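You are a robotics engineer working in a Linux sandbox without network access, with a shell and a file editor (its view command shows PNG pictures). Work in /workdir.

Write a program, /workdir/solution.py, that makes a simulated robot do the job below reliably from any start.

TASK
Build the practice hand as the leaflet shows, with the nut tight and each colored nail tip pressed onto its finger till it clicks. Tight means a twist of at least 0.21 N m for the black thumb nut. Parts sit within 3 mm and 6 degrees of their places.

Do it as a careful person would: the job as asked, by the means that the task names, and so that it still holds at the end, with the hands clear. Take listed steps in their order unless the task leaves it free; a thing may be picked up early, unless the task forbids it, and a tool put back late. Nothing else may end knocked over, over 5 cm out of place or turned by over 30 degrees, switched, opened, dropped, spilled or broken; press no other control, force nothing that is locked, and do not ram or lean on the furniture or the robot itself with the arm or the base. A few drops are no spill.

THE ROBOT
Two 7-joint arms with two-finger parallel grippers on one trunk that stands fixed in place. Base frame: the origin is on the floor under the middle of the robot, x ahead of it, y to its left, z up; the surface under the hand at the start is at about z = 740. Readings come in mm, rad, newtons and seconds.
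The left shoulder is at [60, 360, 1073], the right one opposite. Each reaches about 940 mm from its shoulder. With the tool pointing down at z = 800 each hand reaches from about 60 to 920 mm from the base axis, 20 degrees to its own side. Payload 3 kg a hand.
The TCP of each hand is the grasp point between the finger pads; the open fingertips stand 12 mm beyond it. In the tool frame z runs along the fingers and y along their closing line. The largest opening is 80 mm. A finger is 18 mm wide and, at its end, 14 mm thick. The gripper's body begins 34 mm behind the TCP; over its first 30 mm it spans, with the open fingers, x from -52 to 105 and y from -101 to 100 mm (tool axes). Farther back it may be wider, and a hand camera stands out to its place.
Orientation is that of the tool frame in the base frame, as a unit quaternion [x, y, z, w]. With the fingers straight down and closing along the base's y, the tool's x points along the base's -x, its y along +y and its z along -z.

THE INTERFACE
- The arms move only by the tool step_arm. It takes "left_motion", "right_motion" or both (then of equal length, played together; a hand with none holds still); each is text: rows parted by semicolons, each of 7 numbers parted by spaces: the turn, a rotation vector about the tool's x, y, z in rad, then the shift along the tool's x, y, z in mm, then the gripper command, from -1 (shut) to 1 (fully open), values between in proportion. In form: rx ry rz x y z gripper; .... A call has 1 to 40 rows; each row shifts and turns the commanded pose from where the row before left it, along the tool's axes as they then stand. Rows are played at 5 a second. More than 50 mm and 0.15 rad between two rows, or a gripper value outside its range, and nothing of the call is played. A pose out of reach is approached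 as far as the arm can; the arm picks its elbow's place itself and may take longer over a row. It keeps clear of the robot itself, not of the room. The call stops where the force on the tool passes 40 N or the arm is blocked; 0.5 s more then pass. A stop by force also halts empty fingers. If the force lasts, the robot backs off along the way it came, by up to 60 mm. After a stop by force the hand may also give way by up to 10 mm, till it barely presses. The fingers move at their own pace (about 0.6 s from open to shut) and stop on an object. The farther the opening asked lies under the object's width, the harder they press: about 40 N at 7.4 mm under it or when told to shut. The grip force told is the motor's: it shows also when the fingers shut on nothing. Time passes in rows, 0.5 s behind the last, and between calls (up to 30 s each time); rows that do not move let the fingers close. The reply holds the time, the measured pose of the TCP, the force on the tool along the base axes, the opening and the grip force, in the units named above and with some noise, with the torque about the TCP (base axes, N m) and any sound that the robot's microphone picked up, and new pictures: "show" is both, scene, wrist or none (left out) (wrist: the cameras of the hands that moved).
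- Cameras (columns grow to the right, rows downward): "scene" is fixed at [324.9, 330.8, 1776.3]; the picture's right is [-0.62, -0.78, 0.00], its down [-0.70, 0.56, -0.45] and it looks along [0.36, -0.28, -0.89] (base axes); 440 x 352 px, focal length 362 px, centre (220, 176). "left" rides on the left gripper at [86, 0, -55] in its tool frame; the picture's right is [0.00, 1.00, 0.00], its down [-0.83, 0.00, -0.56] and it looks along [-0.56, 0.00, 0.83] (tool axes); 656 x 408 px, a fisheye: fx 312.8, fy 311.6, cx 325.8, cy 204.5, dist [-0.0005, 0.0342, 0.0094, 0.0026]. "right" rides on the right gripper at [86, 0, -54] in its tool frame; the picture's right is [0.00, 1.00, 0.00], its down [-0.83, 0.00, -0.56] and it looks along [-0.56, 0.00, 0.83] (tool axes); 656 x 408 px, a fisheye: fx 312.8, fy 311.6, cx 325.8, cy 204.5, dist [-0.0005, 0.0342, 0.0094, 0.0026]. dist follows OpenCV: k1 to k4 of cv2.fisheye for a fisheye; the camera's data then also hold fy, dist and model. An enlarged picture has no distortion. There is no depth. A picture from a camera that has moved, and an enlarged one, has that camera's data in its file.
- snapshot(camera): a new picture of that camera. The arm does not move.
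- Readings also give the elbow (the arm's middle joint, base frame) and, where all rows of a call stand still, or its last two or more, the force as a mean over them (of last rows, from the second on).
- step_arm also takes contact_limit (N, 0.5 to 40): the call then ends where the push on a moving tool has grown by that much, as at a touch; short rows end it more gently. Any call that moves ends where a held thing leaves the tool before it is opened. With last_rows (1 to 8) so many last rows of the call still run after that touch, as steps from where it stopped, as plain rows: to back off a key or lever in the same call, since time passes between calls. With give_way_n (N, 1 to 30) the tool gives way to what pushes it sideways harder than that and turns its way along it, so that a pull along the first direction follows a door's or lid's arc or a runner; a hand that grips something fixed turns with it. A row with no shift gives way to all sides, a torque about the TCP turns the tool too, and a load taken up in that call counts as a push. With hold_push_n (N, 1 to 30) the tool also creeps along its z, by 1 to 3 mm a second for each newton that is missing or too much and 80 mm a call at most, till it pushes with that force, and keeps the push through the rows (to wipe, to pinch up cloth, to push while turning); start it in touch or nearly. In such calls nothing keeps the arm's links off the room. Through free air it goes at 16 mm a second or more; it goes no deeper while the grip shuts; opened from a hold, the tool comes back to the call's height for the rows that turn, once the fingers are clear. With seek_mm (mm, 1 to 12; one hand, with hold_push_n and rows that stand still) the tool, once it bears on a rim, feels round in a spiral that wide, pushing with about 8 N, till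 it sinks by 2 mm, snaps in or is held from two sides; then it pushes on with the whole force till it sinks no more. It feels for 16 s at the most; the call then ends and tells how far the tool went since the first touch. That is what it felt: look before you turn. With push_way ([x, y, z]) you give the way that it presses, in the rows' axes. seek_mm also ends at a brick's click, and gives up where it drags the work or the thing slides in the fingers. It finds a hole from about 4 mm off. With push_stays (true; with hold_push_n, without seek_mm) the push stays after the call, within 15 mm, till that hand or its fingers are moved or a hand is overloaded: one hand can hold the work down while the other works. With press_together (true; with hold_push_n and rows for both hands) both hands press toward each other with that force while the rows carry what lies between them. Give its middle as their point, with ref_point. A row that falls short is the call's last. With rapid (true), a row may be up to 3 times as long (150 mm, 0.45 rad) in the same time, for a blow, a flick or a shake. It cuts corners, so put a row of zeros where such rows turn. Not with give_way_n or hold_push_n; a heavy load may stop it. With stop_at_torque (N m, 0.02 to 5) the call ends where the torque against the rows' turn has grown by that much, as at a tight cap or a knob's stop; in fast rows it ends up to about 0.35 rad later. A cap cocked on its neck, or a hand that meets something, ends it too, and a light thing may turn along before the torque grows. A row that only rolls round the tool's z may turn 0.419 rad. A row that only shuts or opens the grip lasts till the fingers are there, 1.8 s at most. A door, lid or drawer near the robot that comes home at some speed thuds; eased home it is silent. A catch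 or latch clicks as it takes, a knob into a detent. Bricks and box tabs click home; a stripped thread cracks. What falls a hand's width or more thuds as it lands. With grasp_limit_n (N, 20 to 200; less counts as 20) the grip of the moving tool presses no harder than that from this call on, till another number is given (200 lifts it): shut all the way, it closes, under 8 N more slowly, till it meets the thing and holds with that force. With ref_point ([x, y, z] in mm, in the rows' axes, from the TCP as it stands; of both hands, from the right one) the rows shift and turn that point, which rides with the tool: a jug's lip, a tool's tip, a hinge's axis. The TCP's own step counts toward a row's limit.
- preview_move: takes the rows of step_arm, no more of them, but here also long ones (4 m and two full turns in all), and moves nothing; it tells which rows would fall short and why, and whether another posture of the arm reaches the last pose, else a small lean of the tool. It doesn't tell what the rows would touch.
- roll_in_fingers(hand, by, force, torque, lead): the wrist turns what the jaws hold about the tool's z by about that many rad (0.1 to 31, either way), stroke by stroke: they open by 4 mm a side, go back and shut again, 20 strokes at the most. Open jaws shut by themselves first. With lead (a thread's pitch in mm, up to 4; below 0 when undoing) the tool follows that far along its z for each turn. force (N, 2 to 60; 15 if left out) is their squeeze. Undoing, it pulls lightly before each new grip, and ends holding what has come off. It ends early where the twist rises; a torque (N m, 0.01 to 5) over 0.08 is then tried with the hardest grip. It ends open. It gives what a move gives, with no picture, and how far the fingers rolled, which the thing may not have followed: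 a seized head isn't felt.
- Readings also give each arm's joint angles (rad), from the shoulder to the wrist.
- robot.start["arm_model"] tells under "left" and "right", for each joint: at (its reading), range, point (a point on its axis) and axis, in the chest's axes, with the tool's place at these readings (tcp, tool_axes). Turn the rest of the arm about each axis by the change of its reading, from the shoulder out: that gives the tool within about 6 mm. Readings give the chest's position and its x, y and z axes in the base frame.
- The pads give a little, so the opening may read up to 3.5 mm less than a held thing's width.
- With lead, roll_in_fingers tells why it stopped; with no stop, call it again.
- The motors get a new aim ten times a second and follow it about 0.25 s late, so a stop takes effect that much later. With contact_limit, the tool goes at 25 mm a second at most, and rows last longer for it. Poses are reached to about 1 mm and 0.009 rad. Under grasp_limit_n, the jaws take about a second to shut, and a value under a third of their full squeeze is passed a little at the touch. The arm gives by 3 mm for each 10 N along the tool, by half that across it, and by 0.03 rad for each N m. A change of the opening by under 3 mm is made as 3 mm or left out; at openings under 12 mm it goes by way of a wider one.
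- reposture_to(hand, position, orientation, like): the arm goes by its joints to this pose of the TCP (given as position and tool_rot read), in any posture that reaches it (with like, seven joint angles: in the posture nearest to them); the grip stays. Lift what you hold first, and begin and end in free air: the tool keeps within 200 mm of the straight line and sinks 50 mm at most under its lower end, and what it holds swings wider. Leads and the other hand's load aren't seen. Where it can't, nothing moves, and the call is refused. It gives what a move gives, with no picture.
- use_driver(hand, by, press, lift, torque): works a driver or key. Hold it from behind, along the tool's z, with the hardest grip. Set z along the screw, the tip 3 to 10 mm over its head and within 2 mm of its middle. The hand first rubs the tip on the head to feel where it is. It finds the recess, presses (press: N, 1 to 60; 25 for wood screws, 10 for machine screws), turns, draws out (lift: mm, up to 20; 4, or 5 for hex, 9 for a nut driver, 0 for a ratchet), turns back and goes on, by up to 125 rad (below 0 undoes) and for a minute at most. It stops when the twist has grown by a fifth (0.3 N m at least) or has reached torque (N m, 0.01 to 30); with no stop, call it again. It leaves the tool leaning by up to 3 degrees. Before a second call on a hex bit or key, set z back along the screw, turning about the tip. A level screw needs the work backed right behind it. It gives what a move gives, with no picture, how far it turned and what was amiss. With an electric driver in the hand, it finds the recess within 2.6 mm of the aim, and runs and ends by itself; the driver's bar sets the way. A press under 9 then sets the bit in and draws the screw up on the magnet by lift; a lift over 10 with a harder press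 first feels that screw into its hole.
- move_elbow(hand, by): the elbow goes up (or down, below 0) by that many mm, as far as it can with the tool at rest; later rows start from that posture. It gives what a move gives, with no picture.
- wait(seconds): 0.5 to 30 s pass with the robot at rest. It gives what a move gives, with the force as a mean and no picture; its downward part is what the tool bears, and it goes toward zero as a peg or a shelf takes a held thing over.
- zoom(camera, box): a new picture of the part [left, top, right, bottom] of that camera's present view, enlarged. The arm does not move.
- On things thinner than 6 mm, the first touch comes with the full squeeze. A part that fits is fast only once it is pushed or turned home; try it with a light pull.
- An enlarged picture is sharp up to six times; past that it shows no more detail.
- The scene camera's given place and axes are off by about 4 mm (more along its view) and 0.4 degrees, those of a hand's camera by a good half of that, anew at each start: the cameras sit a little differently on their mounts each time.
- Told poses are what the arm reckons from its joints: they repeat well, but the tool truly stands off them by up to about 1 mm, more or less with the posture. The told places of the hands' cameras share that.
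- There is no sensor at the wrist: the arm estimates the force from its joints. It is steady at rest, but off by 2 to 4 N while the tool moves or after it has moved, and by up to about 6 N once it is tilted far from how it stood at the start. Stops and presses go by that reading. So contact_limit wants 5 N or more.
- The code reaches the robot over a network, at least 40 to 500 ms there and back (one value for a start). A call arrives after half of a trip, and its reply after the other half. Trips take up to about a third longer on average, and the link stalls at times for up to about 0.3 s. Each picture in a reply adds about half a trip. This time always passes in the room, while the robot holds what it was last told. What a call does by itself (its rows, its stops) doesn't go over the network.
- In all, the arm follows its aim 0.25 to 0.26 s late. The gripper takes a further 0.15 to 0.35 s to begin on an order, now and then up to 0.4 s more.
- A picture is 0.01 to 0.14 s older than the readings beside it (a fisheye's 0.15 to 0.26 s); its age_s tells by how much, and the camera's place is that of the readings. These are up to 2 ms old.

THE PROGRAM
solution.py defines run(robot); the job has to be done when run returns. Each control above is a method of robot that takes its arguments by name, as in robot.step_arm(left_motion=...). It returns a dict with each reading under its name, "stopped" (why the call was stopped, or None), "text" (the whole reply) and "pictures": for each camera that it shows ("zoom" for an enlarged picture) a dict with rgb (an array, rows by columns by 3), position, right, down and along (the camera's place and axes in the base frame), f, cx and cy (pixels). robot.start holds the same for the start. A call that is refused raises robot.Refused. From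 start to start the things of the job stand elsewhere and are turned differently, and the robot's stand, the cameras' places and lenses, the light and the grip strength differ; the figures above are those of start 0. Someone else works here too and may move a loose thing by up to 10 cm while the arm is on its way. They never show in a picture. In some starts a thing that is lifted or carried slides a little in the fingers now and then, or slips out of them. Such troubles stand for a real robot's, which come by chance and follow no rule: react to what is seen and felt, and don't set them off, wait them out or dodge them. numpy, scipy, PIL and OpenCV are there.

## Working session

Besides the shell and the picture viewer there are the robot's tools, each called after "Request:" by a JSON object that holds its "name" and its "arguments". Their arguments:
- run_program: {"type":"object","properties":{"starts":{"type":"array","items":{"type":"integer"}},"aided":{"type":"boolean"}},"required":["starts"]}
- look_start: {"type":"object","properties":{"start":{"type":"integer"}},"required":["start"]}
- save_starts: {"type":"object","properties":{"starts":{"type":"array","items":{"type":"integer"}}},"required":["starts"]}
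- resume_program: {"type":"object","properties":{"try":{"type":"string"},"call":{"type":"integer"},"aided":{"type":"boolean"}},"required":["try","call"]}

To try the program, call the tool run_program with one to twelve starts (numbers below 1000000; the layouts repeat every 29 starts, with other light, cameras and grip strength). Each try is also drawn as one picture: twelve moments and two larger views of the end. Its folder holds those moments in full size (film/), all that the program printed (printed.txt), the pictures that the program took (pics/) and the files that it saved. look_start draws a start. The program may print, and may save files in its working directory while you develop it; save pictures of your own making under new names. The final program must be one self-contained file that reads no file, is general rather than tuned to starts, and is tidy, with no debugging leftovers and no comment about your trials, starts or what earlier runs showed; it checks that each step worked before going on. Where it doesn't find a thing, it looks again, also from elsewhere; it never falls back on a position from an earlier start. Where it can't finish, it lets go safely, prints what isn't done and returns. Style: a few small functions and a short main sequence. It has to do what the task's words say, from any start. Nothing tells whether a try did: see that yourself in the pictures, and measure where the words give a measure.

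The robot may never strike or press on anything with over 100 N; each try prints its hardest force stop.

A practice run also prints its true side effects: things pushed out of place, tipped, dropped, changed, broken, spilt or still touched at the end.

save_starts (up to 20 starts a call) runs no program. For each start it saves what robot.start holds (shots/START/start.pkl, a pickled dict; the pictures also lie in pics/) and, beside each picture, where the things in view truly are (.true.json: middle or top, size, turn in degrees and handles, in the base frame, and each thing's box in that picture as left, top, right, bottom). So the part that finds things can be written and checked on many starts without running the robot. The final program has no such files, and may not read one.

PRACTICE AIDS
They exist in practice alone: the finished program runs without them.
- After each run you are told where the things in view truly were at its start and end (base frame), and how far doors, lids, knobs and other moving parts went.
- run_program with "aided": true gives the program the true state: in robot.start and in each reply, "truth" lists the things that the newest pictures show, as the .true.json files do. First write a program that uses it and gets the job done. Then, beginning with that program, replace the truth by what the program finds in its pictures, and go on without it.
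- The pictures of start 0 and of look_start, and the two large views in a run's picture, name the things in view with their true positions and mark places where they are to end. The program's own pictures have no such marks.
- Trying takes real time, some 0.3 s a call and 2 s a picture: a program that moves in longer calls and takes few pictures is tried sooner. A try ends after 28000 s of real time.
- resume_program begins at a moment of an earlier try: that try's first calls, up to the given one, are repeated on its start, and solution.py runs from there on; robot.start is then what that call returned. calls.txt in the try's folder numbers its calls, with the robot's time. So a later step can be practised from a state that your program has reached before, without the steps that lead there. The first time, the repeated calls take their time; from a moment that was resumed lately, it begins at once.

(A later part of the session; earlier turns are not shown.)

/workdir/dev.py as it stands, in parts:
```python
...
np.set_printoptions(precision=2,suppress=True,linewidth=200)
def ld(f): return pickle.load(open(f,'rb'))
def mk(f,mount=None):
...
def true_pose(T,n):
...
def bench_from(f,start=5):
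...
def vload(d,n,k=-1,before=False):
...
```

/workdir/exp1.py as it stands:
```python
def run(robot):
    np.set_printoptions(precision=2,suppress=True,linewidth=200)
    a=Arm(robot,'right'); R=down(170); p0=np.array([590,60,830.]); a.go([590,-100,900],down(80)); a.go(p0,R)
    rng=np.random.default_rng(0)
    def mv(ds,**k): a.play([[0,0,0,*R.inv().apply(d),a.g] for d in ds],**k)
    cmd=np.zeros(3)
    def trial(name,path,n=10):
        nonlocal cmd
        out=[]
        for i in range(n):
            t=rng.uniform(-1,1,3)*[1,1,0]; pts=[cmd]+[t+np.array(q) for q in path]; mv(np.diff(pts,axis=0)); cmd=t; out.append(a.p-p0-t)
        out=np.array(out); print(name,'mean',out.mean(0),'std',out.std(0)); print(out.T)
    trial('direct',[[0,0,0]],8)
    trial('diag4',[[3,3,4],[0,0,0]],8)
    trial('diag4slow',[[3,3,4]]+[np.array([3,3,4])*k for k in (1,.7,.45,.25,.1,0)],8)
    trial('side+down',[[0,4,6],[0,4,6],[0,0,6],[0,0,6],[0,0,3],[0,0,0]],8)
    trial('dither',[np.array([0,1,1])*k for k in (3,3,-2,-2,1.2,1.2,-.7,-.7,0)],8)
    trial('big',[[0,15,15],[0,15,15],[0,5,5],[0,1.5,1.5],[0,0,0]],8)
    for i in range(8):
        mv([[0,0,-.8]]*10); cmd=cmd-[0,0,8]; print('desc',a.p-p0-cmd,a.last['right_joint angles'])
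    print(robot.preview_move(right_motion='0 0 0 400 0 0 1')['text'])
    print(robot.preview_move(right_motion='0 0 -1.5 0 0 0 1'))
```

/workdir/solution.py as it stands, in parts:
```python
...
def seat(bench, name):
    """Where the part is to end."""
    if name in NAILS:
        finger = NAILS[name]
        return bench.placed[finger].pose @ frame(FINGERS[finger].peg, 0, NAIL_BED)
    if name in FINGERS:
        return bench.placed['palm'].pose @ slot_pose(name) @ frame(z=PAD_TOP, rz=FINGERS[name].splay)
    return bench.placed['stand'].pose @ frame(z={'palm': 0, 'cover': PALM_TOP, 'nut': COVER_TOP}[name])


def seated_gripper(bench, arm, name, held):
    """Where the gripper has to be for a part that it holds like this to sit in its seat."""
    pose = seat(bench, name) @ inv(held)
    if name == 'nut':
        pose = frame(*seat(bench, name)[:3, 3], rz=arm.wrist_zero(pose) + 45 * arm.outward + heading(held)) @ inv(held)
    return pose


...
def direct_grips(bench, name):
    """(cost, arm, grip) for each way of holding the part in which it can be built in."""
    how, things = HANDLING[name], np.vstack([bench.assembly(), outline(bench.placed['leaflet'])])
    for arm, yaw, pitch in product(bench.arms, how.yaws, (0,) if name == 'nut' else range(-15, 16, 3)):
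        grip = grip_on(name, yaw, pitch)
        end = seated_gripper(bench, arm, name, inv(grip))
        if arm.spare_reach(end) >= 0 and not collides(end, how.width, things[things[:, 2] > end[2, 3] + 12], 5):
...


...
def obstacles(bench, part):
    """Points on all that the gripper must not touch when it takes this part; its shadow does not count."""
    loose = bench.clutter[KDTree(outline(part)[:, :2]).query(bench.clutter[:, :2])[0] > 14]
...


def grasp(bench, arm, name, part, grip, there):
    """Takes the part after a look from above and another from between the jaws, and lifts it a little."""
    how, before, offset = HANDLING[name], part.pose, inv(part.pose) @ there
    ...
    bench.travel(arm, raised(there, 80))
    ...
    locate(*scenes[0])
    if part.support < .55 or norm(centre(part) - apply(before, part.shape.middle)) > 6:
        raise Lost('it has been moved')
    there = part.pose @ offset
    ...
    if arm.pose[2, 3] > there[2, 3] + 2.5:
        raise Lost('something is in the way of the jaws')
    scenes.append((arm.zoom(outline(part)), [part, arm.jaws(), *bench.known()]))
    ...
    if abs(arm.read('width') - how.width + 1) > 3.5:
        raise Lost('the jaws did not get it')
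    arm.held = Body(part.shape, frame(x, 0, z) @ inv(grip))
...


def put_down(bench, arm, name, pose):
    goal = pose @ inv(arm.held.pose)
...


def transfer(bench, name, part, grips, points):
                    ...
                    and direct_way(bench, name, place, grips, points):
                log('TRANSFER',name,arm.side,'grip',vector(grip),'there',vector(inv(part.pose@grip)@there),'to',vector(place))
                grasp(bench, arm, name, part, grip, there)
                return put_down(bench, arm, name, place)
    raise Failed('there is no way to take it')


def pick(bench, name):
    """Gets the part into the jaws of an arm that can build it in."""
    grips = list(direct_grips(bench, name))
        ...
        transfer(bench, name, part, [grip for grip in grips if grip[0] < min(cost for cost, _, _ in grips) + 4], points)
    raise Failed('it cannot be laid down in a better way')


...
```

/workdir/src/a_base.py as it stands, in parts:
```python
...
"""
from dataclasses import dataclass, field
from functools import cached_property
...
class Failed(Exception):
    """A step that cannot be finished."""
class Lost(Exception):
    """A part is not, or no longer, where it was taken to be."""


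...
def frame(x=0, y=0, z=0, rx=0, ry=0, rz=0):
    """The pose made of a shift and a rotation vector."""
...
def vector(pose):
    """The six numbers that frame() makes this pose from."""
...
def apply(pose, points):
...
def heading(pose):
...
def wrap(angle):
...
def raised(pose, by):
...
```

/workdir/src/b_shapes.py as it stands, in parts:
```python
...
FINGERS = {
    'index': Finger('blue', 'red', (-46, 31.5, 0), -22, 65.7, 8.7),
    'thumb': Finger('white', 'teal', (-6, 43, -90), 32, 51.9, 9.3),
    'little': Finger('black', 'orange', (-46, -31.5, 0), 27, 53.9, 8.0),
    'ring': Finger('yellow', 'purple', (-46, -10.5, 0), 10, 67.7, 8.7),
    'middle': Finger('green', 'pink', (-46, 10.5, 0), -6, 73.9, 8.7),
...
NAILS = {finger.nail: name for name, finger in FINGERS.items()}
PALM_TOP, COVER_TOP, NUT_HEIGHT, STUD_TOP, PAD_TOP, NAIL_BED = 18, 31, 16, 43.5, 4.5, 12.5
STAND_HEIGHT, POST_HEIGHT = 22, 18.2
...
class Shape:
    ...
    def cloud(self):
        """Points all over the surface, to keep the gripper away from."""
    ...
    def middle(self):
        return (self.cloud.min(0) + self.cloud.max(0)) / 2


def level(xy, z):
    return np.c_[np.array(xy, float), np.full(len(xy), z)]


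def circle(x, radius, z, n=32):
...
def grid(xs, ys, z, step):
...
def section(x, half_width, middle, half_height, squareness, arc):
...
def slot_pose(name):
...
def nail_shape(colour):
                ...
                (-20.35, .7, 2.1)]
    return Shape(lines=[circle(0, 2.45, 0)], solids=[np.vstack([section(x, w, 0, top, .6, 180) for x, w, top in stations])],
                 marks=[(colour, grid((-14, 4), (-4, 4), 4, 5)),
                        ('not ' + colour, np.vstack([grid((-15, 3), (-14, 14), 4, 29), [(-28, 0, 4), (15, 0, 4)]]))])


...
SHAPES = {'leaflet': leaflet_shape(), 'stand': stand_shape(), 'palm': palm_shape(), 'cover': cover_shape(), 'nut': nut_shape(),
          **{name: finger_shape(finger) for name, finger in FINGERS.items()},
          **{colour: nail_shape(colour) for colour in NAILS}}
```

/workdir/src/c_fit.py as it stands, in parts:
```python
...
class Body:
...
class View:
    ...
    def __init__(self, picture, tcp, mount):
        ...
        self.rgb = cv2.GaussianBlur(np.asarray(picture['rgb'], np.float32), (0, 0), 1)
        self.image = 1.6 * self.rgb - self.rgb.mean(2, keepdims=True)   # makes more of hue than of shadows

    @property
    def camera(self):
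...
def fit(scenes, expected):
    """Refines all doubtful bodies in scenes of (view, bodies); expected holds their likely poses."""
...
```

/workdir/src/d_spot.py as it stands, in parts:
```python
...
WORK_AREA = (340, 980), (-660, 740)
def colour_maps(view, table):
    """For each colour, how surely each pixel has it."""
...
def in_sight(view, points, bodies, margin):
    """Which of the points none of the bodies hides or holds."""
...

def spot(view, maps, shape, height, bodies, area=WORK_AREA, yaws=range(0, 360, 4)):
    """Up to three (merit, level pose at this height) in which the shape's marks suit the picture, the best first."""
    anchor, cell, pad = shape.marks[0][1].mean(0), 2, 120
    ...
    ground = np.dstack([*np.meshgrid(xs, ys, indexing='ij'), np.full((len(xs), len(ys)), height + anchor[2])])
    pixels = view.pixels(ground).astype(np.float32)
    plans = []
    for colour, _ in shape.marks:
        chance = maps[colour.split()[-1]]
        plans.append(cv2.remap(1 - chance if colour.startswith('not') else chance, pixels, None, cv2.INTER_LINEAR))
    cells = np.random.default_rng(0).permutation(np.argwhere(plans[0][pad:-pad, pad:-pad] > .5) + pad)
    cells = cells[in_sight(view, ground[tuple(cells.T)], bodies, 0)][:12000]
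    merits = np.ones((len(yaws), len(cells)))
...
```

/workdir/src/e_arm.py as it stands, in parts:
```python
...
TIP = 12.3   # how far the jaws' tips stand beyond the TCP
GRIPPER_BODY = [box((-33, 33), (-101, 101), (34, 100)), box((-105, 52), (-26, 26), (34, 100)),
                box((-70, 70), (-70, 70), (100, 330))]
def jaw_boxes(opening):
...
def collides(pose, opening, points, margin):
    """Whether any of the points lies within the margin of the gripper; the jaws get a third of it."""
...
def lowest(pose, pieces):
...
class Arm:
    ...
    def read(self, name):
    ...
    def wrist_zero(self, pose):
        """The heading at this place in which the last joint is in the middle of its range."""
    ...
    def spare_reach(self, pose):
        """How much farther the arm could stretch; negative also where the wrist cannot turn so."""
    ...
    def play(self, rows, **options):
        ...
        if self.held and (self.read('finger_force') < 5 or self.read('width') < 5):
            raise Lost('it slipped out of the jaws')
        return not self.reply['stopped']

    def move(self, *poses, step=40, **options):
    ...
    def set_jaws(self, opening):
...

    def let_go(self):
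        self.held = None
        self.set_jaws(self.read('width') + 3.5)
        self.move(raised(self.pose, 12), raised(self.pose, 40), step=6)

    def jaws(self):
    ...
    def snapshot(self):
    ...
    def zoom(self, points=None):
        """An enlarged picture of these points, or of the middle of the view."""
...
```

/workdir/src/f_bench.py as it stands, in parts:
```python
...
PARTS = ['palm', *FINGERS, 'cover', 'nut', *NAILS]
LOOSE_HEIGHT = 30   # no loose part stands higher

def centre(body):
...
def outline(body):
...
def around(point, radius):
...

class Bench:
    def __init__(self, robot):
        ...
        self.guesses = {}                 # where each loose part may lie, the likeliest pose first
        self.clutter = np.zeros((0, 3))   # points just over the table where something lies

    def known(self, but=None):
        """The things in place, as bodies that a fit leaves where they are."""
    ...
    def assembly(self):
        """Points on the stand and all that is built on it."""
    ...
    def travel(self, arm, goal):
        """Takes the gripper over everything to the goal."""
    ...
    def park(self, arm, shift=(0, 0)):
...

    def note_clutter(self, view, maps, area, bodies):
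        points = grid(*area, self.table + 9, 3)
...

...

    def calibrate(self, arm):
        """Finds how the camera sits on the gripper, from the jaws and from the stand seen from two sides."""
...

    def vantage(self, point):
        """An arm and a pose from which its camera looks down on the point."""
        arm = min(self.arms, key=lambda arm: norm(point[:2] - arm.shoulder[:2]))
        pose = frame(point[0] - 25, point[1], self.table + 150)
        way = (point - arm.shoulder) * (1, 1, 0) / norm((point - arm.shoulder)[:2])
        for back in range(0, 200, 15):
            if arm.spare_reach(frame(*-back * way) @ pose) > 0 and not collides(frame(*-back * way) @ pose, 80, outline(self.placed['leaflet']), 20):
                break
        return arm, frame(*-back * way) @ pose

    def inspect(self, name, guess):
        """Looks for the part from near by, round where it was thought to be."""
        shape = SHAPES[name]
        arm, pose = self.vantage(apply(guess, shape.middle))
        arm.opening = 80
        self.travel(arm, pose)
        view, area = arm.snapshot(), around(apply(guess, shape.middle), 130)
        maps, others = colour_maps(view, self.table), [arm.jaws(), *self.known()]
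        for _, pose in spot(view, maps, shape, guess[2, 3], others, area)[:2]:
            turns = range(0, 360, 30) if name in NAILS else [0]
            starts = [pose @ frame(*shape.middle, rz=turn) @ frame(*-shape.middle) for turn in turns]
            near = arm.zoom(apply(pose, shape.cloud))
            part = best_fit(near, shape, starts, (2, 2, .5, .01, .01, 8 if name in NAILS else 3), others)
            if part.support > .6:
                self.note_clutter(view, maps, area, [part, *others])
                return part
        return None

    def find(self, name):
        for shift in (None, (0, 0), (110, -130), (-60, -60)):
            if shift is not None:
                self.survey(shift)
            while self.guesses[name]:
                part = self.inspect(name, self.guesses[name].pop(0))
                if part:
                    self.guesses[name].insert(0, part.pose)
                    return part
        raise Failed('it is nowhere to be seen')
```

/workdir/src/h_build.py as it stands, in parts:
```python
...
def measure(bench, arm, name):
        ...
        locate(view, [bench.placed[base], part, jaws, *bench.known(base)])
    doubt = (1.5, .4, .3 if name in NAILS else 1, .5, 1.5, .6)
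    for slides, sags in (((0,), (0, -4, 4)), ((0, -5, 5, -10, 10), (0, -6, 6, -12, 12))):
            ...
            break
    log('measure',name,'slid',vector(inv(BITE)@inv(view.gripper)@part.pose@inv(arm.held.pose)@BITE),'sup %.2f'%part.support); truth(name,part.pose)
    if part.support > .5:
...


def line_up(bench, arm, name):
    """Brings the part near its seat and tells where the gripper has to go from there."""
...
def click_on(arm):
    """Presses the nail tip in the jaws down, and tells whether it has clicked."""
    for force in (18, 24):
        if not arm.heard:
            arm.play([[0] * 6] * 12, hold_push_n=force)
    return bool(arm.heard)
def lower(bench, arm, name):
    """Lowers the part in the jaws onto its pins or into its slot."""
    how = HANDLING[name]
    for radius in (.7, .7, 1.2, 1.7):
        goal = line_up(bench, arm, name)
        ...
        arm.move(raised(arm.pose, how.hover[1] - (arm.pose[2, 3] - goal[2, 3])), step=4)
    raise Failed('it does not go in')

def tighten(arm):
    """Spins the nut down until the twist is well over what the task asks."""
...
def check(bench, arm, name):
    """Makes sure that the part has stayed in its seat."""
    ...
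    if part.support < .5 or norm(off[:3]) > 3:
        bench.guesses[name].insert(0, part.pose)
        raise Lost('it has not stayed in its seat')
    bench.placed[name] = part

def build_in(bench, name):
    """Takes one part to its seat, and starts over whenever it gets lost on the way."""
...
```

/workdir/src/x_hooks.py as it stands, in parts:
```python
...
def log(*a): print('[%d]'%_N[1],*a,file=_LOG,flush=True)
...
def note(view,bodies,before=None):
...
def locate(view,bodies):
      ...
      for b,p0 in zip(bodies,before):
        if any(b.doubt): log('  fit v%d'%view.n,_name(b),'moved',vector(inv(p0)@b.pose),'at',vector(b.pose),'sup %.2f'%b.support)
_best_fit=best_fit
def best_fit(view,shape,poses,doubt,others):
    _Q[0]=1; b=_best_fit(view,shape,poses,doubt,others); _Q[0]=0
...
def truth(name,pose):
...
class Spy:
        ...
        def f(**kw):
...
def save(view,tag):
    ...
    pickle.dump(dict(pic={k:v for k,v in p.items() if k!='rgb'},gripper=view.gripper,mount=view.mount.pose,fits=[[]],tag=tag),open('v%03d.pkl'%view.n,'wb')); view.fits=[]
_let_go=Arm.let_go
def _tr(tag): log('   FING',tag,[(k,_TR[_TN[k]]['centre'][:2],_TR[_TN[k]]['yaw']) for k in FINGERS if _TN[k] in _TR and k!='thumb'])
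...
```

View /workdir/v/m.png

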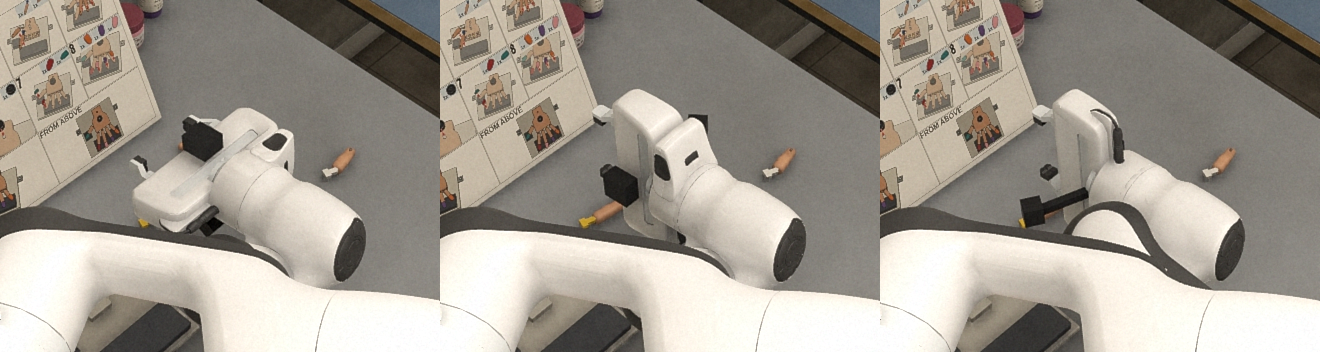

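```bash
cd /workdir; mkdir -p old; cp -r src old/src020; python3 - <<'EOF'
def sub(f,a,b):
    s=open(f).read(); assert s.count(a)==1,(f,a,s.count(a)); open(f,'w').write(s.replace(a,b))
sub('src/a_base.py','''    """A part is not, or no longer, where it was taken to be."""
''','''    """A part is not, or no longer, where it was taken to be; a pose after the reason tells where to look for it."""
''')
sub('src/b_shapes.py','''    return Shape(lines=[circle(0, 2.45, 0)], solids=[np.vstack([section(x, w, 0, top, .6, 180) for x, w, top in stations])],
''','''    rim = [(x, w) for x, w, _ in stations]
    return Shape(lines=[circle(0, 2.45, 0), level(rim + [(x, -w) for x, w in rim[::-1]] + rim[:1], 0)],
                 solids=[np.vstack([section(x, w, 0, top, .6, 180) for x, w, top in stations])],
''')
sub('src/b_shapes.py','''        return (self.cloud.min(0) + self.cloud.max(0)) / 2
''','''        return (self.cloud.min(0) + self.cloud.max(0)) / 2

    def rolled(self, angle):
        """The turn about its long axis."""
        return frame(z=self.middle[2], rx=angle) @ frame(z=-self.middle[2])
''')
sub('src/d_spot.py','''def spot(view, maps, shape, height, bodies, area=WORK_AREA, yaws=range(0, 360, 4)):
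    """Up to three (merit, level pose at this height) in which the shape's marks suit the picture, the best first."""''',
'''def spot(views, shape, height, bodies, area=WORK_AREA, yaws=range(0, 360, 4)):
    """Up to three (merit, level pose at this height) in which the shape's marks suit all the views, the best first."""''')
sub('src/d_spot.py','''    pixels = view.pixels(ground).astype(np.float32)
    plans = []
    for colour, _ in shape.marks:
        chance = maps[colour.split()[-1]]
        plans.append(cv2.remap(1 - chance if colour.startswith('not') else chance, pixels, None, cv2.INTER_LINEAR))
''','''    plans = np.ones((len(shape.marks), len(xs), len(ys)), np.float32)
    for view in views:
        pixels = view.pixels(ground).astype(np.float32)
        for plan, (colour, _) in zip(plans, shape.marks):
            chance = view.colours[colour.split()[-1]]
            chance = 1 - chance if colour.startswith('not') else chance
            plan *= cv2.remap(chance, pixels, None, cv2.INTER_LINEAR).clip(0) ** (1 / len(views))
''')
sub('src/d_spot.py',"cells[in_sight(view, ground","cells[in_sight(views[0], ground")
sub('src/c_fit.py',"   # makes more of hue than of shadows\n","   # makes more of hue than of shadows\n        self.colours = {}\n")
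sub('src/e_arm.py','''            raise Lost('it slipped out of the jaws')''','''            pose, self.held = self.pose @ self.held.pose, None
            raise Lost('it slipped out of the jaws', pose)''')
s=open('src/f_bench.py').read()
a=s.index("    def note_clutter("); b=s.index("    def calibrate(")
s=s[:a]+'''    def look(self, arm):
        view = arm.snapshot()
        view.colours = colour_maps(view, self.table)
        return view

    def note_clutter(self, view, area, bodies):
        points = grid(*area, self.table + 9, 3)
        points = points[in_sight(view, points, bodies, 3)]
        column, row = view.pixels(points).round().astype(int).T
        low, high = np.transpose(area)
        outside = np.any((self.clutter[:, :2] < low) | (self.clutter[:, :2] > high), axis=1)
        self.clutter = np.vstack([self.clutter[outside], points[view.colours['table'][row, column] < .2]])

    def survey(self, shift=(0, 0)):
        """Looks over the table with both hands' cameras."""
        for arm in self.arms:
            self.park(arm, shift)
        looks = [(self.look(arm), arm.jaws()) for arm in self.arms]
        for name, height, yaws, doubt in (('leaflet', 0, range(-36, 37, 3), (4, 15, .1, .1, .3, 2)),
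                                          ('stand', STAND_HEIGHT, range(0, 360, 4), (5, 7, 1, .01, .01, 2))):
            if name not in self.placed:
                fits = [best_fit(view, SHAPES[name], [pose], doubt, [jaws]) for view, jaws in looks
                        for _, pose in spot([view], SHAPES[name], self.table + height, self.known(), yaws=yaws)]
                best = max(fits, key=lambda body: body.support, default=None)
                if best is None or best.support < .7:
                    return False
                self.placed[name] = best
        for name in set(PARTS) - set(self.placed):
            height = self.table + POST_HEIGHT * (name in NAILS)
            self.guesses[name] = likeliest(hit for view, jaws in looks
                                           for hit in spot([view], SHAPES[name], height, [jaws, *self.known()]))
        for (view, jaws), side in zip(looks, ((0, WORK_AREA[1][1]), (WORK_AREA[1][0], 0))):
            self.note_clutter(view, (WORK_AREA[0], side), [jaws, *self.known()])
        return True

'''+s[b:]
a=s.index("    def vantage(")
s=s[:a]+'''    def vantage(self, point):
        """Takes the nearer arm to where its camera looks down on the point."""
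        arm = min(self.arms, key=lambda arm: norm(point[:2] - arm.shoulder[:2]))
        way = (arm.shoulder - point) * (1, 1, 0) / norm((arm.shoulder - point)[:2])
        for back in range(0, 200, 15):
            pose = frame(*back * way) @ frame(point[0] - 25, point[1], self.table + 150)
            if arm.spare_reach(pose) > 0 and not collides(pose, 80, outline(self.placed['leaflet']), 20):
                break
        arm.opening = 80
        self.travel(arm, pose)
        return arm

    def inspect(self, name, guess):
        """Looks from near by for a part that stands upright round where it was thought to be."""
        shape, point = SHAPES[name], apply(guess, SHAPES[name].middle)
        arm = self.vantage(point)
        view, area, others = self.look(arm), around(point, 130), [arm.jaws(), *self.known()]
        for _, pose in spot([view], shape, guess[2, 3], others, area)[:2]:
            near = arm.zoom(apply(pose, shape.cloud))
            part = best_fit(near, shape, turned(name, pose), (2, 2, .5, .01, .01, 8 if name in NAILS else 3), others)
            if part.support > (.85 if name in NAILS else .6):
                self.note_clutter(view, area, [part, *others])
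                return part
        return None

    def examine(self, name, guess):
        """Looks from two places for a part that may have fallen and lie any way up on anything."""
        shape, point = SHAPES[name], apply(guess, SHAPES[name].middle)
        arm = self.vantage(point)
        first, views, area = arm.pose, [self.look(arm)], around(point, 130)
        arm.move(frame(y=np.copysign(75, arm.shoulder[1] - first[1, 3])) @ first)
        views.append(self.look(arm))
        plain = [copy(view) for view in views]
        for view in plain:
            view.colours = {**view.colours, 'table': 1 - view.colours[shape.marks[0][0]]}
        poses = likeliest(hit for height in range(0, 56, 6) for hit in spot(plain, shape, self.table + height, self.known(), area))
        for _ in range(3):
            if not poses:
                break
            near, others = arm.zoom(apply(poses[0], shape.cloud)), [arm.jaws(), *self.known()]
            starts = [pose @ shape.rolled(roll) for pose in turned(name, poses[0]) for roll in RESTS.get(name, [0])]
            part = best_fit(near, shape, starts, (2.5, 2.5, 2.5, 8, 6, 8 if name in NAILS else 4), others)
            if part.support > .6:
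                arm.move(first)
                triangulate(part, (near, others), (arm.zoom(outline(part)), [arm.jaws(), *self.known()]))
                self.note_clutter(views[0], area, [part, arm.jaws(), *self.known()])
                log('EXAMINE',name,vector(part.pose),'sup %.2f'%part.support); truth(name,part.pose)
                return part
            poses = [pose for pose in poses if norm(pose[:2, 3] - poses[0][:2, 3]) > 25]
        return None

    def find(self, name):
        for shift in (None, (0, 0), (110, -130), (-60, -60)):
            if shift is not None:
                self.survey(shift)
                self.guesses[name].append(self.placed['stand'].pose @ frame(-50))
                self.upset.add(name)
            while self.guesses[name]:
                part = (self.examine if name in self.upset else self.inspect)(name, self.guesses[name].pop(0))
                if part:
                    self.guesses[name].insert(0, part.pose)
                    return part
        raise Failed('it is nowhere to be seen')
'''
s=s.replace("LOOSE_HEIGHT = 30 ","RESTS = {**dict.fromkeys(FINGERS, (0, 90, -90, 180)), **dict.fromkeys(NAILS, (0, 180)), 'nut': (0, 90)}   # rolls it can lie in\nLOOSE_HEIGHT = 30 ")
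s=s.replace('''def best_fit(''','''def likeliest(hits):
    return [pose for _, pose in sorted(hits, key=lambda hit: -hit[0])]


def turned(name, pose):
    """The pose, and for a small part, whose colours tell little of its heading, all others in its place."""
    middle = SHAPES[name].middle
    return [pose @ frame(*middle, rz=turn) @ frame(*-middle) for turn in range(0, 360, 30 if name in NAILS else 360)]


def best_fit(''')
s=s.replace('''class Bench:''','''def triangulate(part, first, second):
    """Settles the distance of a part that was fitted to the first (view, other bodies) with the second."""
    twin = Body(part.shape, part.pose, (4, 4, 4, 2, 2, 2))
    locate(second[0], [twin, *second[1]])
    eyes = [view.camera[:3, 3] for view, _ in (first, second)]
    rays = np.column_stack([centre(part) - eyes[0], eyes[1] - centre(twin)])
    part.pose = frame(*rays[:, 0] * (np.linalg.lstsq(rays, eyes[1] - eyes[0])[0][0] - 1)) @ part.pose
    fit([(view, [part, *others]) for view, others in (first, second)], {part: part.pose})


class Bench:''')
s=s.replace("        self.clutter = np.zeros","        self.upset = set()                # the parts that may not stand upright\n        self.clutter = np.zeros")
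open('src/f_bench.py','w').write(s)
sub('src/a_base.py','from dataclasses','from copy import copy\nfrom dataclasses')
EOF
cat > src/g_pick.py <<'EOF'


# ---------------------------------------------------------------- picking parts up

@dataclass
class Handling:
    places: tuple   # where along it the jaws can take it; the first is the one to build it in
    height: float   # of these places
    yaws: tuple     # of the gripper as it builds the part in, the better one first
    rims: tuple     # how high over its seat it meets the edges of its pins or its slot
    hover: tuple    # from how far ahead of its seat and how high over it the camera sees both


HANDLING = {
    'palm': Handling((33, 44), 10, (180,), (STUD_TOP, COVER_TOP), (50, STUD_TOP + 10)),
    'cover': Handling((33, 44), 6, (180,), (STUD_TOP - PALM_TOP, COVER_TOP - PALM_TOP), (50, STUD_TOP - PALM_TOP + 10)),
    'nut': Handling((0,), 8, tuple(range(0, 360, 20)), (STUD_TOP - COVER_TOP,), (0, 40)),
    **{name: Handling((-at, -15, -30, 8 - FINGERS[name].length), 7, (180, 0) if name == 'thumb' else (180,), (6,), (0, 16))
       for name, at in (('index', 28), ('thumb', 30), ('little', 24), ('ring', 64), ('middle', 70))},
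    **{colour: Handling((-3,), 4.5, (0, 180), (4,), (0, 26)) for colour in NAILS},
}
BITE = frame(z=-7)   # the place between the pads that does the holding


@dataclass
class Way:
    """How an arm takes hold of a part."""
    arm: Arm
    grip: np.ndarray   # the gripper's pose in the part's frame once the jaws are shut
    pose: np.ndarray   # where the open gripper goes
    opening: float


def seat(bench, name):
    """Where the part is to end."""
    if name in NAILS:
        finger = NAILS[name]
        return bench.placed[finger].pose @ frame(FINGERS[finger].peg, 0, NAIL_BED)
    if name in FINGERS:
        return bench.placed['palm'].pose @ slot_pose(name) @ frame(z=PAD_TOP, rz=FINGERS[name].splay)
    return bench.placed['stand'].pose @ frame(z={'palm': 0, 'cover': PALM_TOP, 'nut': COVER_TOP}[name])


def seated_gripper(bench, arm, name, held):
    """Where the gripper has to be for a part that it holds like this to sit in its seat."""
    pose = seat(bench, name) @ inv(held)
    if name == 'nut':
        pose = frame(*seat(bench, name)[:3, 3], rz=arm.wrist_zero(pose) + 45 * arm.outward + heading(held)) @ inv(held)
    return pose


def roll_of(name, pose):
    """The nearest of the rolls in which the part can lie."""
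    return max(RESTS.get(name, [0]), key=lambda roll: (pose @ frame(rx=-roll))[2, 2])


def grip_on(name, yaw, pitch=0, place=None, roll=0):
    """The gripper's pose in the frame of a part that it holds from above while that lies in this roll."""
    how = HANDLING[name]
    spot = frame(how.places[0] if place is None else place, 0, how.height, rz=yaw)
    return SHAPES[name].rolled(-roll) @ spot @ frame(ry=pitch) @ inv(BITE)


def span(shape, grip):
    """How far apart the jaws of a gripper with this pose in the part's frame have to be."""
    x, y, _ = apply(inv(grip), shape.cloud).T
    return 2 * abs(y[abs(x) < 10]).max()


def stance(bench, arm, part, grip, points, skew=np.eye(4)):
    """The way to this grip, with the jaws raised till they are free; None if it is blocked or out of reach."""
    open_grip = grip @ BITE @ skew @ inv(BITE)
    pose = part.pose @ open_grip
    if arm.spare_reach(pose) < 0 or span(part.shape, open_grip) > 72:
        return None
    for play in (14, 7):
        opening, way = min(80, span(part.shape, open_grip) + play), None
        for lift in (5, 4, 3, 2, 1, 0):
            there = raised(pose, lift)
            if min(lowest(there, jaw_boxes(opening)) - .5, lowest(there, GRIPPER_BODY) - 6) < bench.table \
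                    or collides(there, opening, points, 5):
                break
            way = Way(arm, grip, there, opening)
        if way:
            return way
    return None


def direct_grips(bench, name):
    """(cost, arm, grip) for each way of holding the part in which it can be built in."""
    how, things = HANDLING[name], np.vstack([bench.assembly(), outline(bench.placed['leaflet'])])
    for arm, yaw, pitch in product(bench.arms, how.yaws, (0,) if name == 'nut' else range(-15, 16, 3)):
        grip = grip_on(name, yaw, pitch)
        end = seated_gripper(bench, arm, name, inv(grip))
        if arm.spare_reach(end) >= 0 and not collides(end, span(SHAPES[name], grip), things[things[:, 2] > end[2, 3] + 12], 5):
            yield abs(pitch) + 8 * how.yaws.index(yaw) * (name != 'nut') + max(0, 5 - arm.spare_reach(end) / 6), arm, grip


def best_way(bench, part, grips, points):
    """The best way that there is to one of these (cost, arm, grip), or None."""
    def cost(choice):
        pose = part.pose @ choice[2]
        return choice[0] + max(0, 5 - choice[1].spare_reach(pose) / 6) + abs(heading(pose)) / 90
    return next(filter(None, (stance(bench, arm, part, grip, points) for _, arm, grip in sorted(grips, key=cost))), None)


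def awkward_ways(bench, name, part, points):
    """Each way to lift the part at all, the mildest first."""
    how, roll = HANDLING[name], roll_of(name, part.pose)
    yaws = (0, 180, 90, -90) if name in NAILS else how.yaws if name == 'nut' and not roll else (0, 180)
    swivels = range(-60, 61, 15) if name in FINGERS else (0,) if name in NAILS else (0, -12, 12)
    turns = product(range(-36, 37, 6), (0, -8, 8, -16, 16), swivels, yaws, how.places, bench.arms)
    for pitch, lean, swivel, yaw, place, arm in sorted(turns, key=lambda t: abs(t[0]) + 2.5 * abs(t[1]) + .6 * abs(t[2])):
        skew = frame(ry=-pitch) @ frame(rz=swivel) @ frame(rx=lean) @ frame(ry=pitch)
        way = stance(bench, arm, part, grip_on(name, yaw, pitch, place, roll), points, skew)
        if way:
            yield way


def bare_places(bench, name, near, roll, points):
    """The part as it would lie in each place with room round it for the jaws, the nearest first."""
    shape = SHAPES[name]
    places = grid((440, 700), (-420, 420), bench.table, 30)
    places = places[KDTree(points[:, :2]).query(places[:, :2])[0] > norm(np.ptp(shape.cloud[:, :2], axis=0)) / 2 + 30]
    lying = frame(*-shape.middle[:2], -apply(shape.rolled(roll), shape.cloud)[:, 2].min()) @ shape.rolled(roll)
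    level = near @ shape.rolled(-roll)
    poses = [frame(*place, rz=yaw) for place in places for yaw in range(0, 360, 30)]
    poses.sort(key=lambda pose: norm((pose - level)[:2, 3]) + abs(wrap(heading(pose) - heading(level))) / 2)
    return [Body(shape, pose @ lying) for pose in poses]


def obstacles(bench, part):
    """Points on all that the gripper must not touch when it takes this part; its shadow does not count."""
    loose = bench.clutter[KDTree(outline(part)[:, :2]).query(bench.clutter[:, :2])[0] > 14]
    return np.vstack([loose + (0, 0, 8), loose - (0, 0, 4), *map(outline, bench.placed.values())])


def grasp(bench, name, part, way):
    """Takes the part after a look from above and another from between the jaws, and lifts it a little."""
    arm, before, offset = way.arm, centre(part), inv(part.pose) @ way.pose
    arm.opening, part.doubt = way.opening, (1.5, 1.5, .8, .01, .01, 2)
    bench.travel(arm, raised(way.pose, 80))
    scenes = [(arm.zoom(outline(part)), [part, arm.jaws(), *bench.known()])]
    locate(*scenes[0])
    if part.support < .5 or norm(centre(part) - before) > 6:
        raise Lost('it has been moved')
    there = part.pose @ offset
    arm.move(there @ frame(z=24), step=15)
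    arm.move(there, step=5, contact_limit=9)
    if arm.pose[2, 3] > there[2, 3] + 2.5:
        raise Lost('something is in the way of the jaws')
    scenes.append((arm.zoom(outline(part)), [part, arm.jaws(), *bench.known()]))
    _b=part.pose; fit(scenes, {part: part.pose}); log('  joint',vector(inv(_b)@part.pose),'sup %.2f'%part.support); note(*scenes[1]); truth(name,part.pose)
    x, _, z = apply(inv(arm.pose @ BITE) @ part.pose @ way.grip, BITE[:3, 3])
    arm.set_jaws(0)
    if not .6 < arm.read('width') / span(part.shape, way.grip) < 1.2:
        arm.let_go(way.opening)
        raise Lost('the jaws did not get it')
    arm.held = Body(part.shape, frame(x, 0, z) @ inv(way.grip))
    bench.clutter = bench.clutter[KDTree(outline(part)[:, :2]).query(bench.clutter[:, :2])[0] > 14 * (name not in NAILS)]
    arm.move(raised(arm.pose, 8), step=3)


def put_down(bench, arm, name, pose):
    goal = pose @ inv(arm.held.pose)
    goal = raised(goal, max(0, bench.table + 1 - lowest(goal, jaw_boxes(arm.read('width')))))
    bench.travel(arm, raised(goal, 18))
    arm.move(goal, step=3, contact_limit=7)
    arm.let_go()
    bench.guesses[name].insert(0, pose)


def good_place(bench, name, arm, grip, places, points):
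    """The first of these places where the arm can lay the part down and where it can be taken up rightly, or None."""
    grips = sorted(direct_grips(bench, name), key=lambda choice: choice[0])
    grips = [choice for choice in grips if choice[0] < grips[0][0] + 4]
    for place in places:
        upright = Body(place.shape, place.pose @ place.shape.rolled(-roll_of(name, place.pose)))
        if arm.spare_reach(place.pose @ grip) > 20 and stance(bench, arm, place, grip, points) \
                and best_way(bench, upright, grips, points):
            return place.pose
    return None


def set_aside(bench, arm, name):
    """Lays the part in the jaws on the table."""
    part = Body(arm.held.shape, arm.pose @ arm.held.pose)
    roll, points = roll_of(name, arm.held.pose), obstacles(bench, part)
    place = good_place(bench, name, arm, inv(arm.held.pose), bare_places(bench, name, part.pose, roll, points), points)
    if place is None:
        raise Failed('there is no room to lay it down')
    put_down(bench, arm, name, place)


def transfer(bench, name, part, points):
    """Takes the part in any way there is and lays it down where it is easy to get at."""
    places = bare_places(bench, name, part.pose, roll_of(name, part.pose), points)
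    for way in islice(awkward_ways(bench, name, part, points), 12):
        place = good_place(bench, name, way.arm, way.grip, places, points)
        if place is not None:
            log('TRANSFER',name,way.arm.side,'grip',vector(way.grip),'there',vector(inv(part.pose@way.grip)@way.pose),'open %.0f'%way.opening,'to',vector(place))
            grasp(bench, name, part, way)
            return put_down(bench, way.arm, name, place)
    raise Failed('there is no way to take it')


def tip_over(bench, name, part, points):
    """Rolls a part a quarter turn toward upright under the shut jaws; tells whether there was room for that."""
    roll = roll_of(name, part.pose)
    level = part.pose @ part.shape.rolled(-roll)
    local = apply(inv(frame(*level[:3, 3], rz=heading(level))), outline(part))
    top = local[abs(local[:, 0] - part.shape.middle[0]) < 10, 2].max()
    for side, yaw, arm in product((1, -1) if roll == 180 else (np.sign(roll),), (0, 180), bench.arms):
        start, end = (frame(*level[:3, 3], rz=heading(level)) @ frame(part.shape.middle[0], side * y, top + TIP, rz=yaw) for y in (-7, 23))
        landing = outline(part) + (end - start)[:3, 3] * .6
        if min(arm.spare_reach(start), arm.spare_reach(end)) > 20 and outline(part)[:, 2].min() < bench.table + 4 \
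                and KDTree(points[:, :2]).query(landing[:, :2])[0].min() > 8 and not collides(end, 0, points, 10):
            log('TIP',name,roll,side,arm.side,vector(start))
            arm.opening = 0
            bench.travel(arm, raised(start, 12))
            arm.move(raised(start, -4), step=2, contact_limit=6)
            log('  touched',arm.pose[2,3]-start[2,3])
            arm.move(frame(*(end - start)[:3, 3]) @ arm.pose, step=2, hold_push_n=6)
            log('  rolled',vector(inv(end)@arm.pose))
            arm.move(raised(arm.pose, 30), step=10)
            return True
    return False


def hand_over(bench, name, part, points):
    """Turns a nail tip over by passing it to the other hand; tells whether there was room to take it."""
    middle = part.shape.middle[0]
    way = best_way(bench, part, [(0, arm, grip_on(name, yaw, 0, middle, 180)) for arm in bench.arms for yaw in (0, 180)], points)
    if way is None:
        return False
    giver, taker = way.arm, next(arm for arm in bench.arms if arm is not way.arm)
    log('HAND',name,giver.side)
    grasp(bench, name, part, way)
    meeting = frame(480, 0, bench.table + 135)
    bench.travel(giver, meeting @ frame(rx=-90 * giver.outward) @ inv(BITE))
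    hold_in_view(bench, giver, name, giver.zoom(apply(giver.pose @ giver.held.pose, part.shape.cloud)))
    if abs(centre(giver.held)[0]) > 2.5:
        raise Lost('it has slid in the jaws')
    there = giver.pose @ frame(*centre(giver.held), rx=180) @ frame(rz=90 * giver.outward) @ inv(BITE)
    taker.opening = 45
    log('  meet',vector(giver.pose),vector(there),giver.read('joint angles'))
    taker.move(raised(there @ frame(z=60), 60), there @ frame(z=60), there @ frame(z=20))
    log('  near',vector(inv(there)@taker.pose),taker.read('joint angles'),taker.reply['text'][-200:])
    taker.move(there, step=4, contact_limit=7)
    log('  there',vector(inv(there)@taker.pose)); save(taker.zoom(),name)
    taker.set_jaws(0)
    log('  shut',taker.read('width'),taker.read('force'),giver.read('force'))
    if abs(taker.read('width') - np.ptp(part.shape.cloud[:, 0]) + 1) > 3:
        taker.let_go(45)
        raise Lost('the other hand did not get it')
    taker.held = Body(part.shape, inv(taker.pose) @ giver.pose @ giver.held.pose)
    giver.let_go(30)
    save(taker.zoom(),name)
    set_aside(bench, taker, name)
    return True


def pick(bench, name):
    """Gets the part into the jaws of an arm that can build it in."""
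    for _ in range(6):
        part = bench.find(name)
        points = obstacles(bench, part)
        if roll_of(name, part.pose) == 0:
            way = best_way(bench, part, direct_grips(bench, name), points)
            if way:
                grasp(bench, name, part, way)
                return way.arm
        elif (hand_over if name in NAILS else tip_over)(bench, name, part, points):
            continue
        transfer(bench, name, part, points)
    raise Failed('it cannot be laid down in a better way')
EOF
python3 - <<'EOF'
def sub(f,a,b):
    s=open(f).read(); assert s.count(a)==1,(f,a,s.count(a)); open(f,'w').write(s.replace(a,b))
sub('src/e_arm.py','''    def let_go(self):
        self.held = None
        self.set_jaws(self.read('width') + 3.5)
        self.move(raised(self.pose, 12), raised(self.pose, 40), step=6)
''','''    def let_go(self, opening=0):
        """Opens the jaws, at least a little, and draws them back."""
        self.held = None
        self.set_jaws(max(opening, self.read('width') + 3.5))
        self.move(self.pose @ frame(z=40), step=6)
''')
s=open('src/h_build.py').read()
a=s.index("    doubt = (1.5, .4"); b=s.index("def line_up")
body=s[a:b]
s=s[:a]+"    return hold_in_view(bench, arm, name, view)\n\n\n"+s[b:]
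g=open('src/g_pick.py').read()
g=g.replace("def put_down(",'''def hold_in_view(bench, arm, name, view):
    """Finds how the part lies in the jaws, where it may have slid."""
    doubt = (1.5, .4, .3 if name in NAILS else 1, .5, 1.5, .6)
    for slides, sags in (((0,), (0, -4, 4)), ((0, -5, 5, -10, 10), (0, -6, 6, -12, 12))):
        starts = [view.gripper @ frame(x) @ BITE @ frame(ry=sag) @ inv(BITE) @ arm.held.pose for x in slides for sag in sags]
        part = best_fit(view, SHAPES[name], starts, doubt, [arm.jaws(), *bench.known()])
        if part.support > .8:
            break
    log('measure',name,'slid',vector(inv(BITE)@inv(view.gripper)@part.pose@inv(arm.held.pose)@BITE),'sup %.2f'%part.support); truth(name,part.pose)
    if part.support > .5:
        arm.held.pose = inv(view.gripper) @ part.pose
    return part


def put_down(''')
open('src/g_pick.py','w').write(g)
s=s.replace("for force in (18, 24):","for force in (13, 18, 22):").replace("[[0] * 6] * 12, hold_push_n","[[0] * 6] * 10, hold_push_n")
s=s.replace("for radius in (.7, .7, 1.2, 1.7):","for radius in (.7, 1.1, 1.6):").replace("raise Failed('it does not go in')","raise Lost('it does not go in')")
s=s.replace('''        bench.guesses[name].insert(0, part.pose)
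        raise Lost('it has not stayed in its seat')''','''        raise Lost('it has not stayed in its seat', part.pose)''')
a=s.index("def build_in")
s=s[:a]+'''def empty_jaws(bench, name):
    for arm in bench.arms:
        if arm.held:
            set_aside(bench, arm, name)


def build_in(bench, name):
    """Takes one part to its seat, and starts over whenever it gets lost on the way."""
    for _ in range(8):
        try:
            empty_jaws(bench, name)
            arm = pick(bench, name)
            lower(bench, arm, name)
            if name == 'nut':
                tighten(arm)
            arm.let_go()
            return check(bench, arm, name)
        except Lost as trouble:
            reason, *whereabouts = trouble.args
            print(f'{name}: {reason}'); log('LOST',name,reason)
            bench.guesses[name][:0] = whereabouts
            bench.upset.add(name)
    raise Failed('it got lost again and again')
'''
open('src/h_build.py','w').write(s)
s=open('src/x_hooks.py').read(); s=s[:s.index("_let_go=Arm.let_go")]; 
s=s.replace("vector(b.pose),'sup %.2f'%b.support)\n    return b","vector(b.pose),'sup %.2f'%b.support)\n    return b")
open('src/x_hooks.py','w').write(s)
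EOF
sed -i 's/^def ld(f)/def log(*a): pass\ndef truth(*a): pass\ndef ld(f)/' dev.py
cat > t10.py <<'EOF'
from dev import *
import lay
b=bench_from('runs/020_start1/state_index.pkl',1); T=lay.truth(1)
part=Body(SHAPES['thumb'],true_pose(T,'thumb')); pts=obstacles(b,part)
print(vector(part.pose),vector(b.placed['leaflet'].pose))
t=time.time()
for w in islice(awkward_ways(b,'thumb',part,pts),8): print(w.arm.side,vector(w.grip),vector(inv(part.pose@w.grip)@w.pose),w.opening,time.time()-t)
print(time.time()-t)
for nm,d,n in (('ring','runs/020_start4',42),('purple','runs/020_start9',103),('orange','runs/020_start9',94)):
    v,bs=vload(d,n); p=bs[0].pose; sh=SHAPES[nm]
    for r in RESTS[nm]:
        t=time.time(); f=best_fit(v,sh,[q@sh.rolled(r) for q in turned(nm,p@frame(1,1,-3))],(2.5,2.5,2.5,8,6,8 if nm in NAILS else 4),bs[1:]); print(nm,r,'%.2f'%f.support,centre(f),f.pose[2,:3],'%.1fs'%(time.time()-t))
EOF
python3 t10.py
```

```text
[856.38 -40.3  740.     0.     0.    80.  ] [904.   -63.04 739.75  -0.69   0.54  -0.61]
1.7533519268035889
ring 0 0.56 [ 689.48 -251.68  745.42] [0.13 0.14 0.98] 0.2s
ring 90 0.51 [ 690.54 -251.7   743.57] [ 0.03  0.93 -0.37] 0.1s
ring -90 0.72 [ 686.71 -250.37  750.66] [ 0.04 -0.95  0.32] 0.1s
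ring 180 0.48 [ 692.48 -251.42  742.17] [ 0.19 -0.12 -0.97] 0.1s
purple 0 0.96 [ 447.53 -120.34  744.37] [-0.08 -0.24  0.97] 1.8s
purple 180 0.98 [ 444.5  -119.32  744.56] [ 0.   -0.03 -1.  ] 2.0s
orange 0 1.00 [464.49  -8.77 744.03] [ 0.01 -0.    1.  ] 1.7s
orange 180 0.83 [464.32  -8.33 739.92] [ 0.15  0.25 -0.96] 2.1s
```

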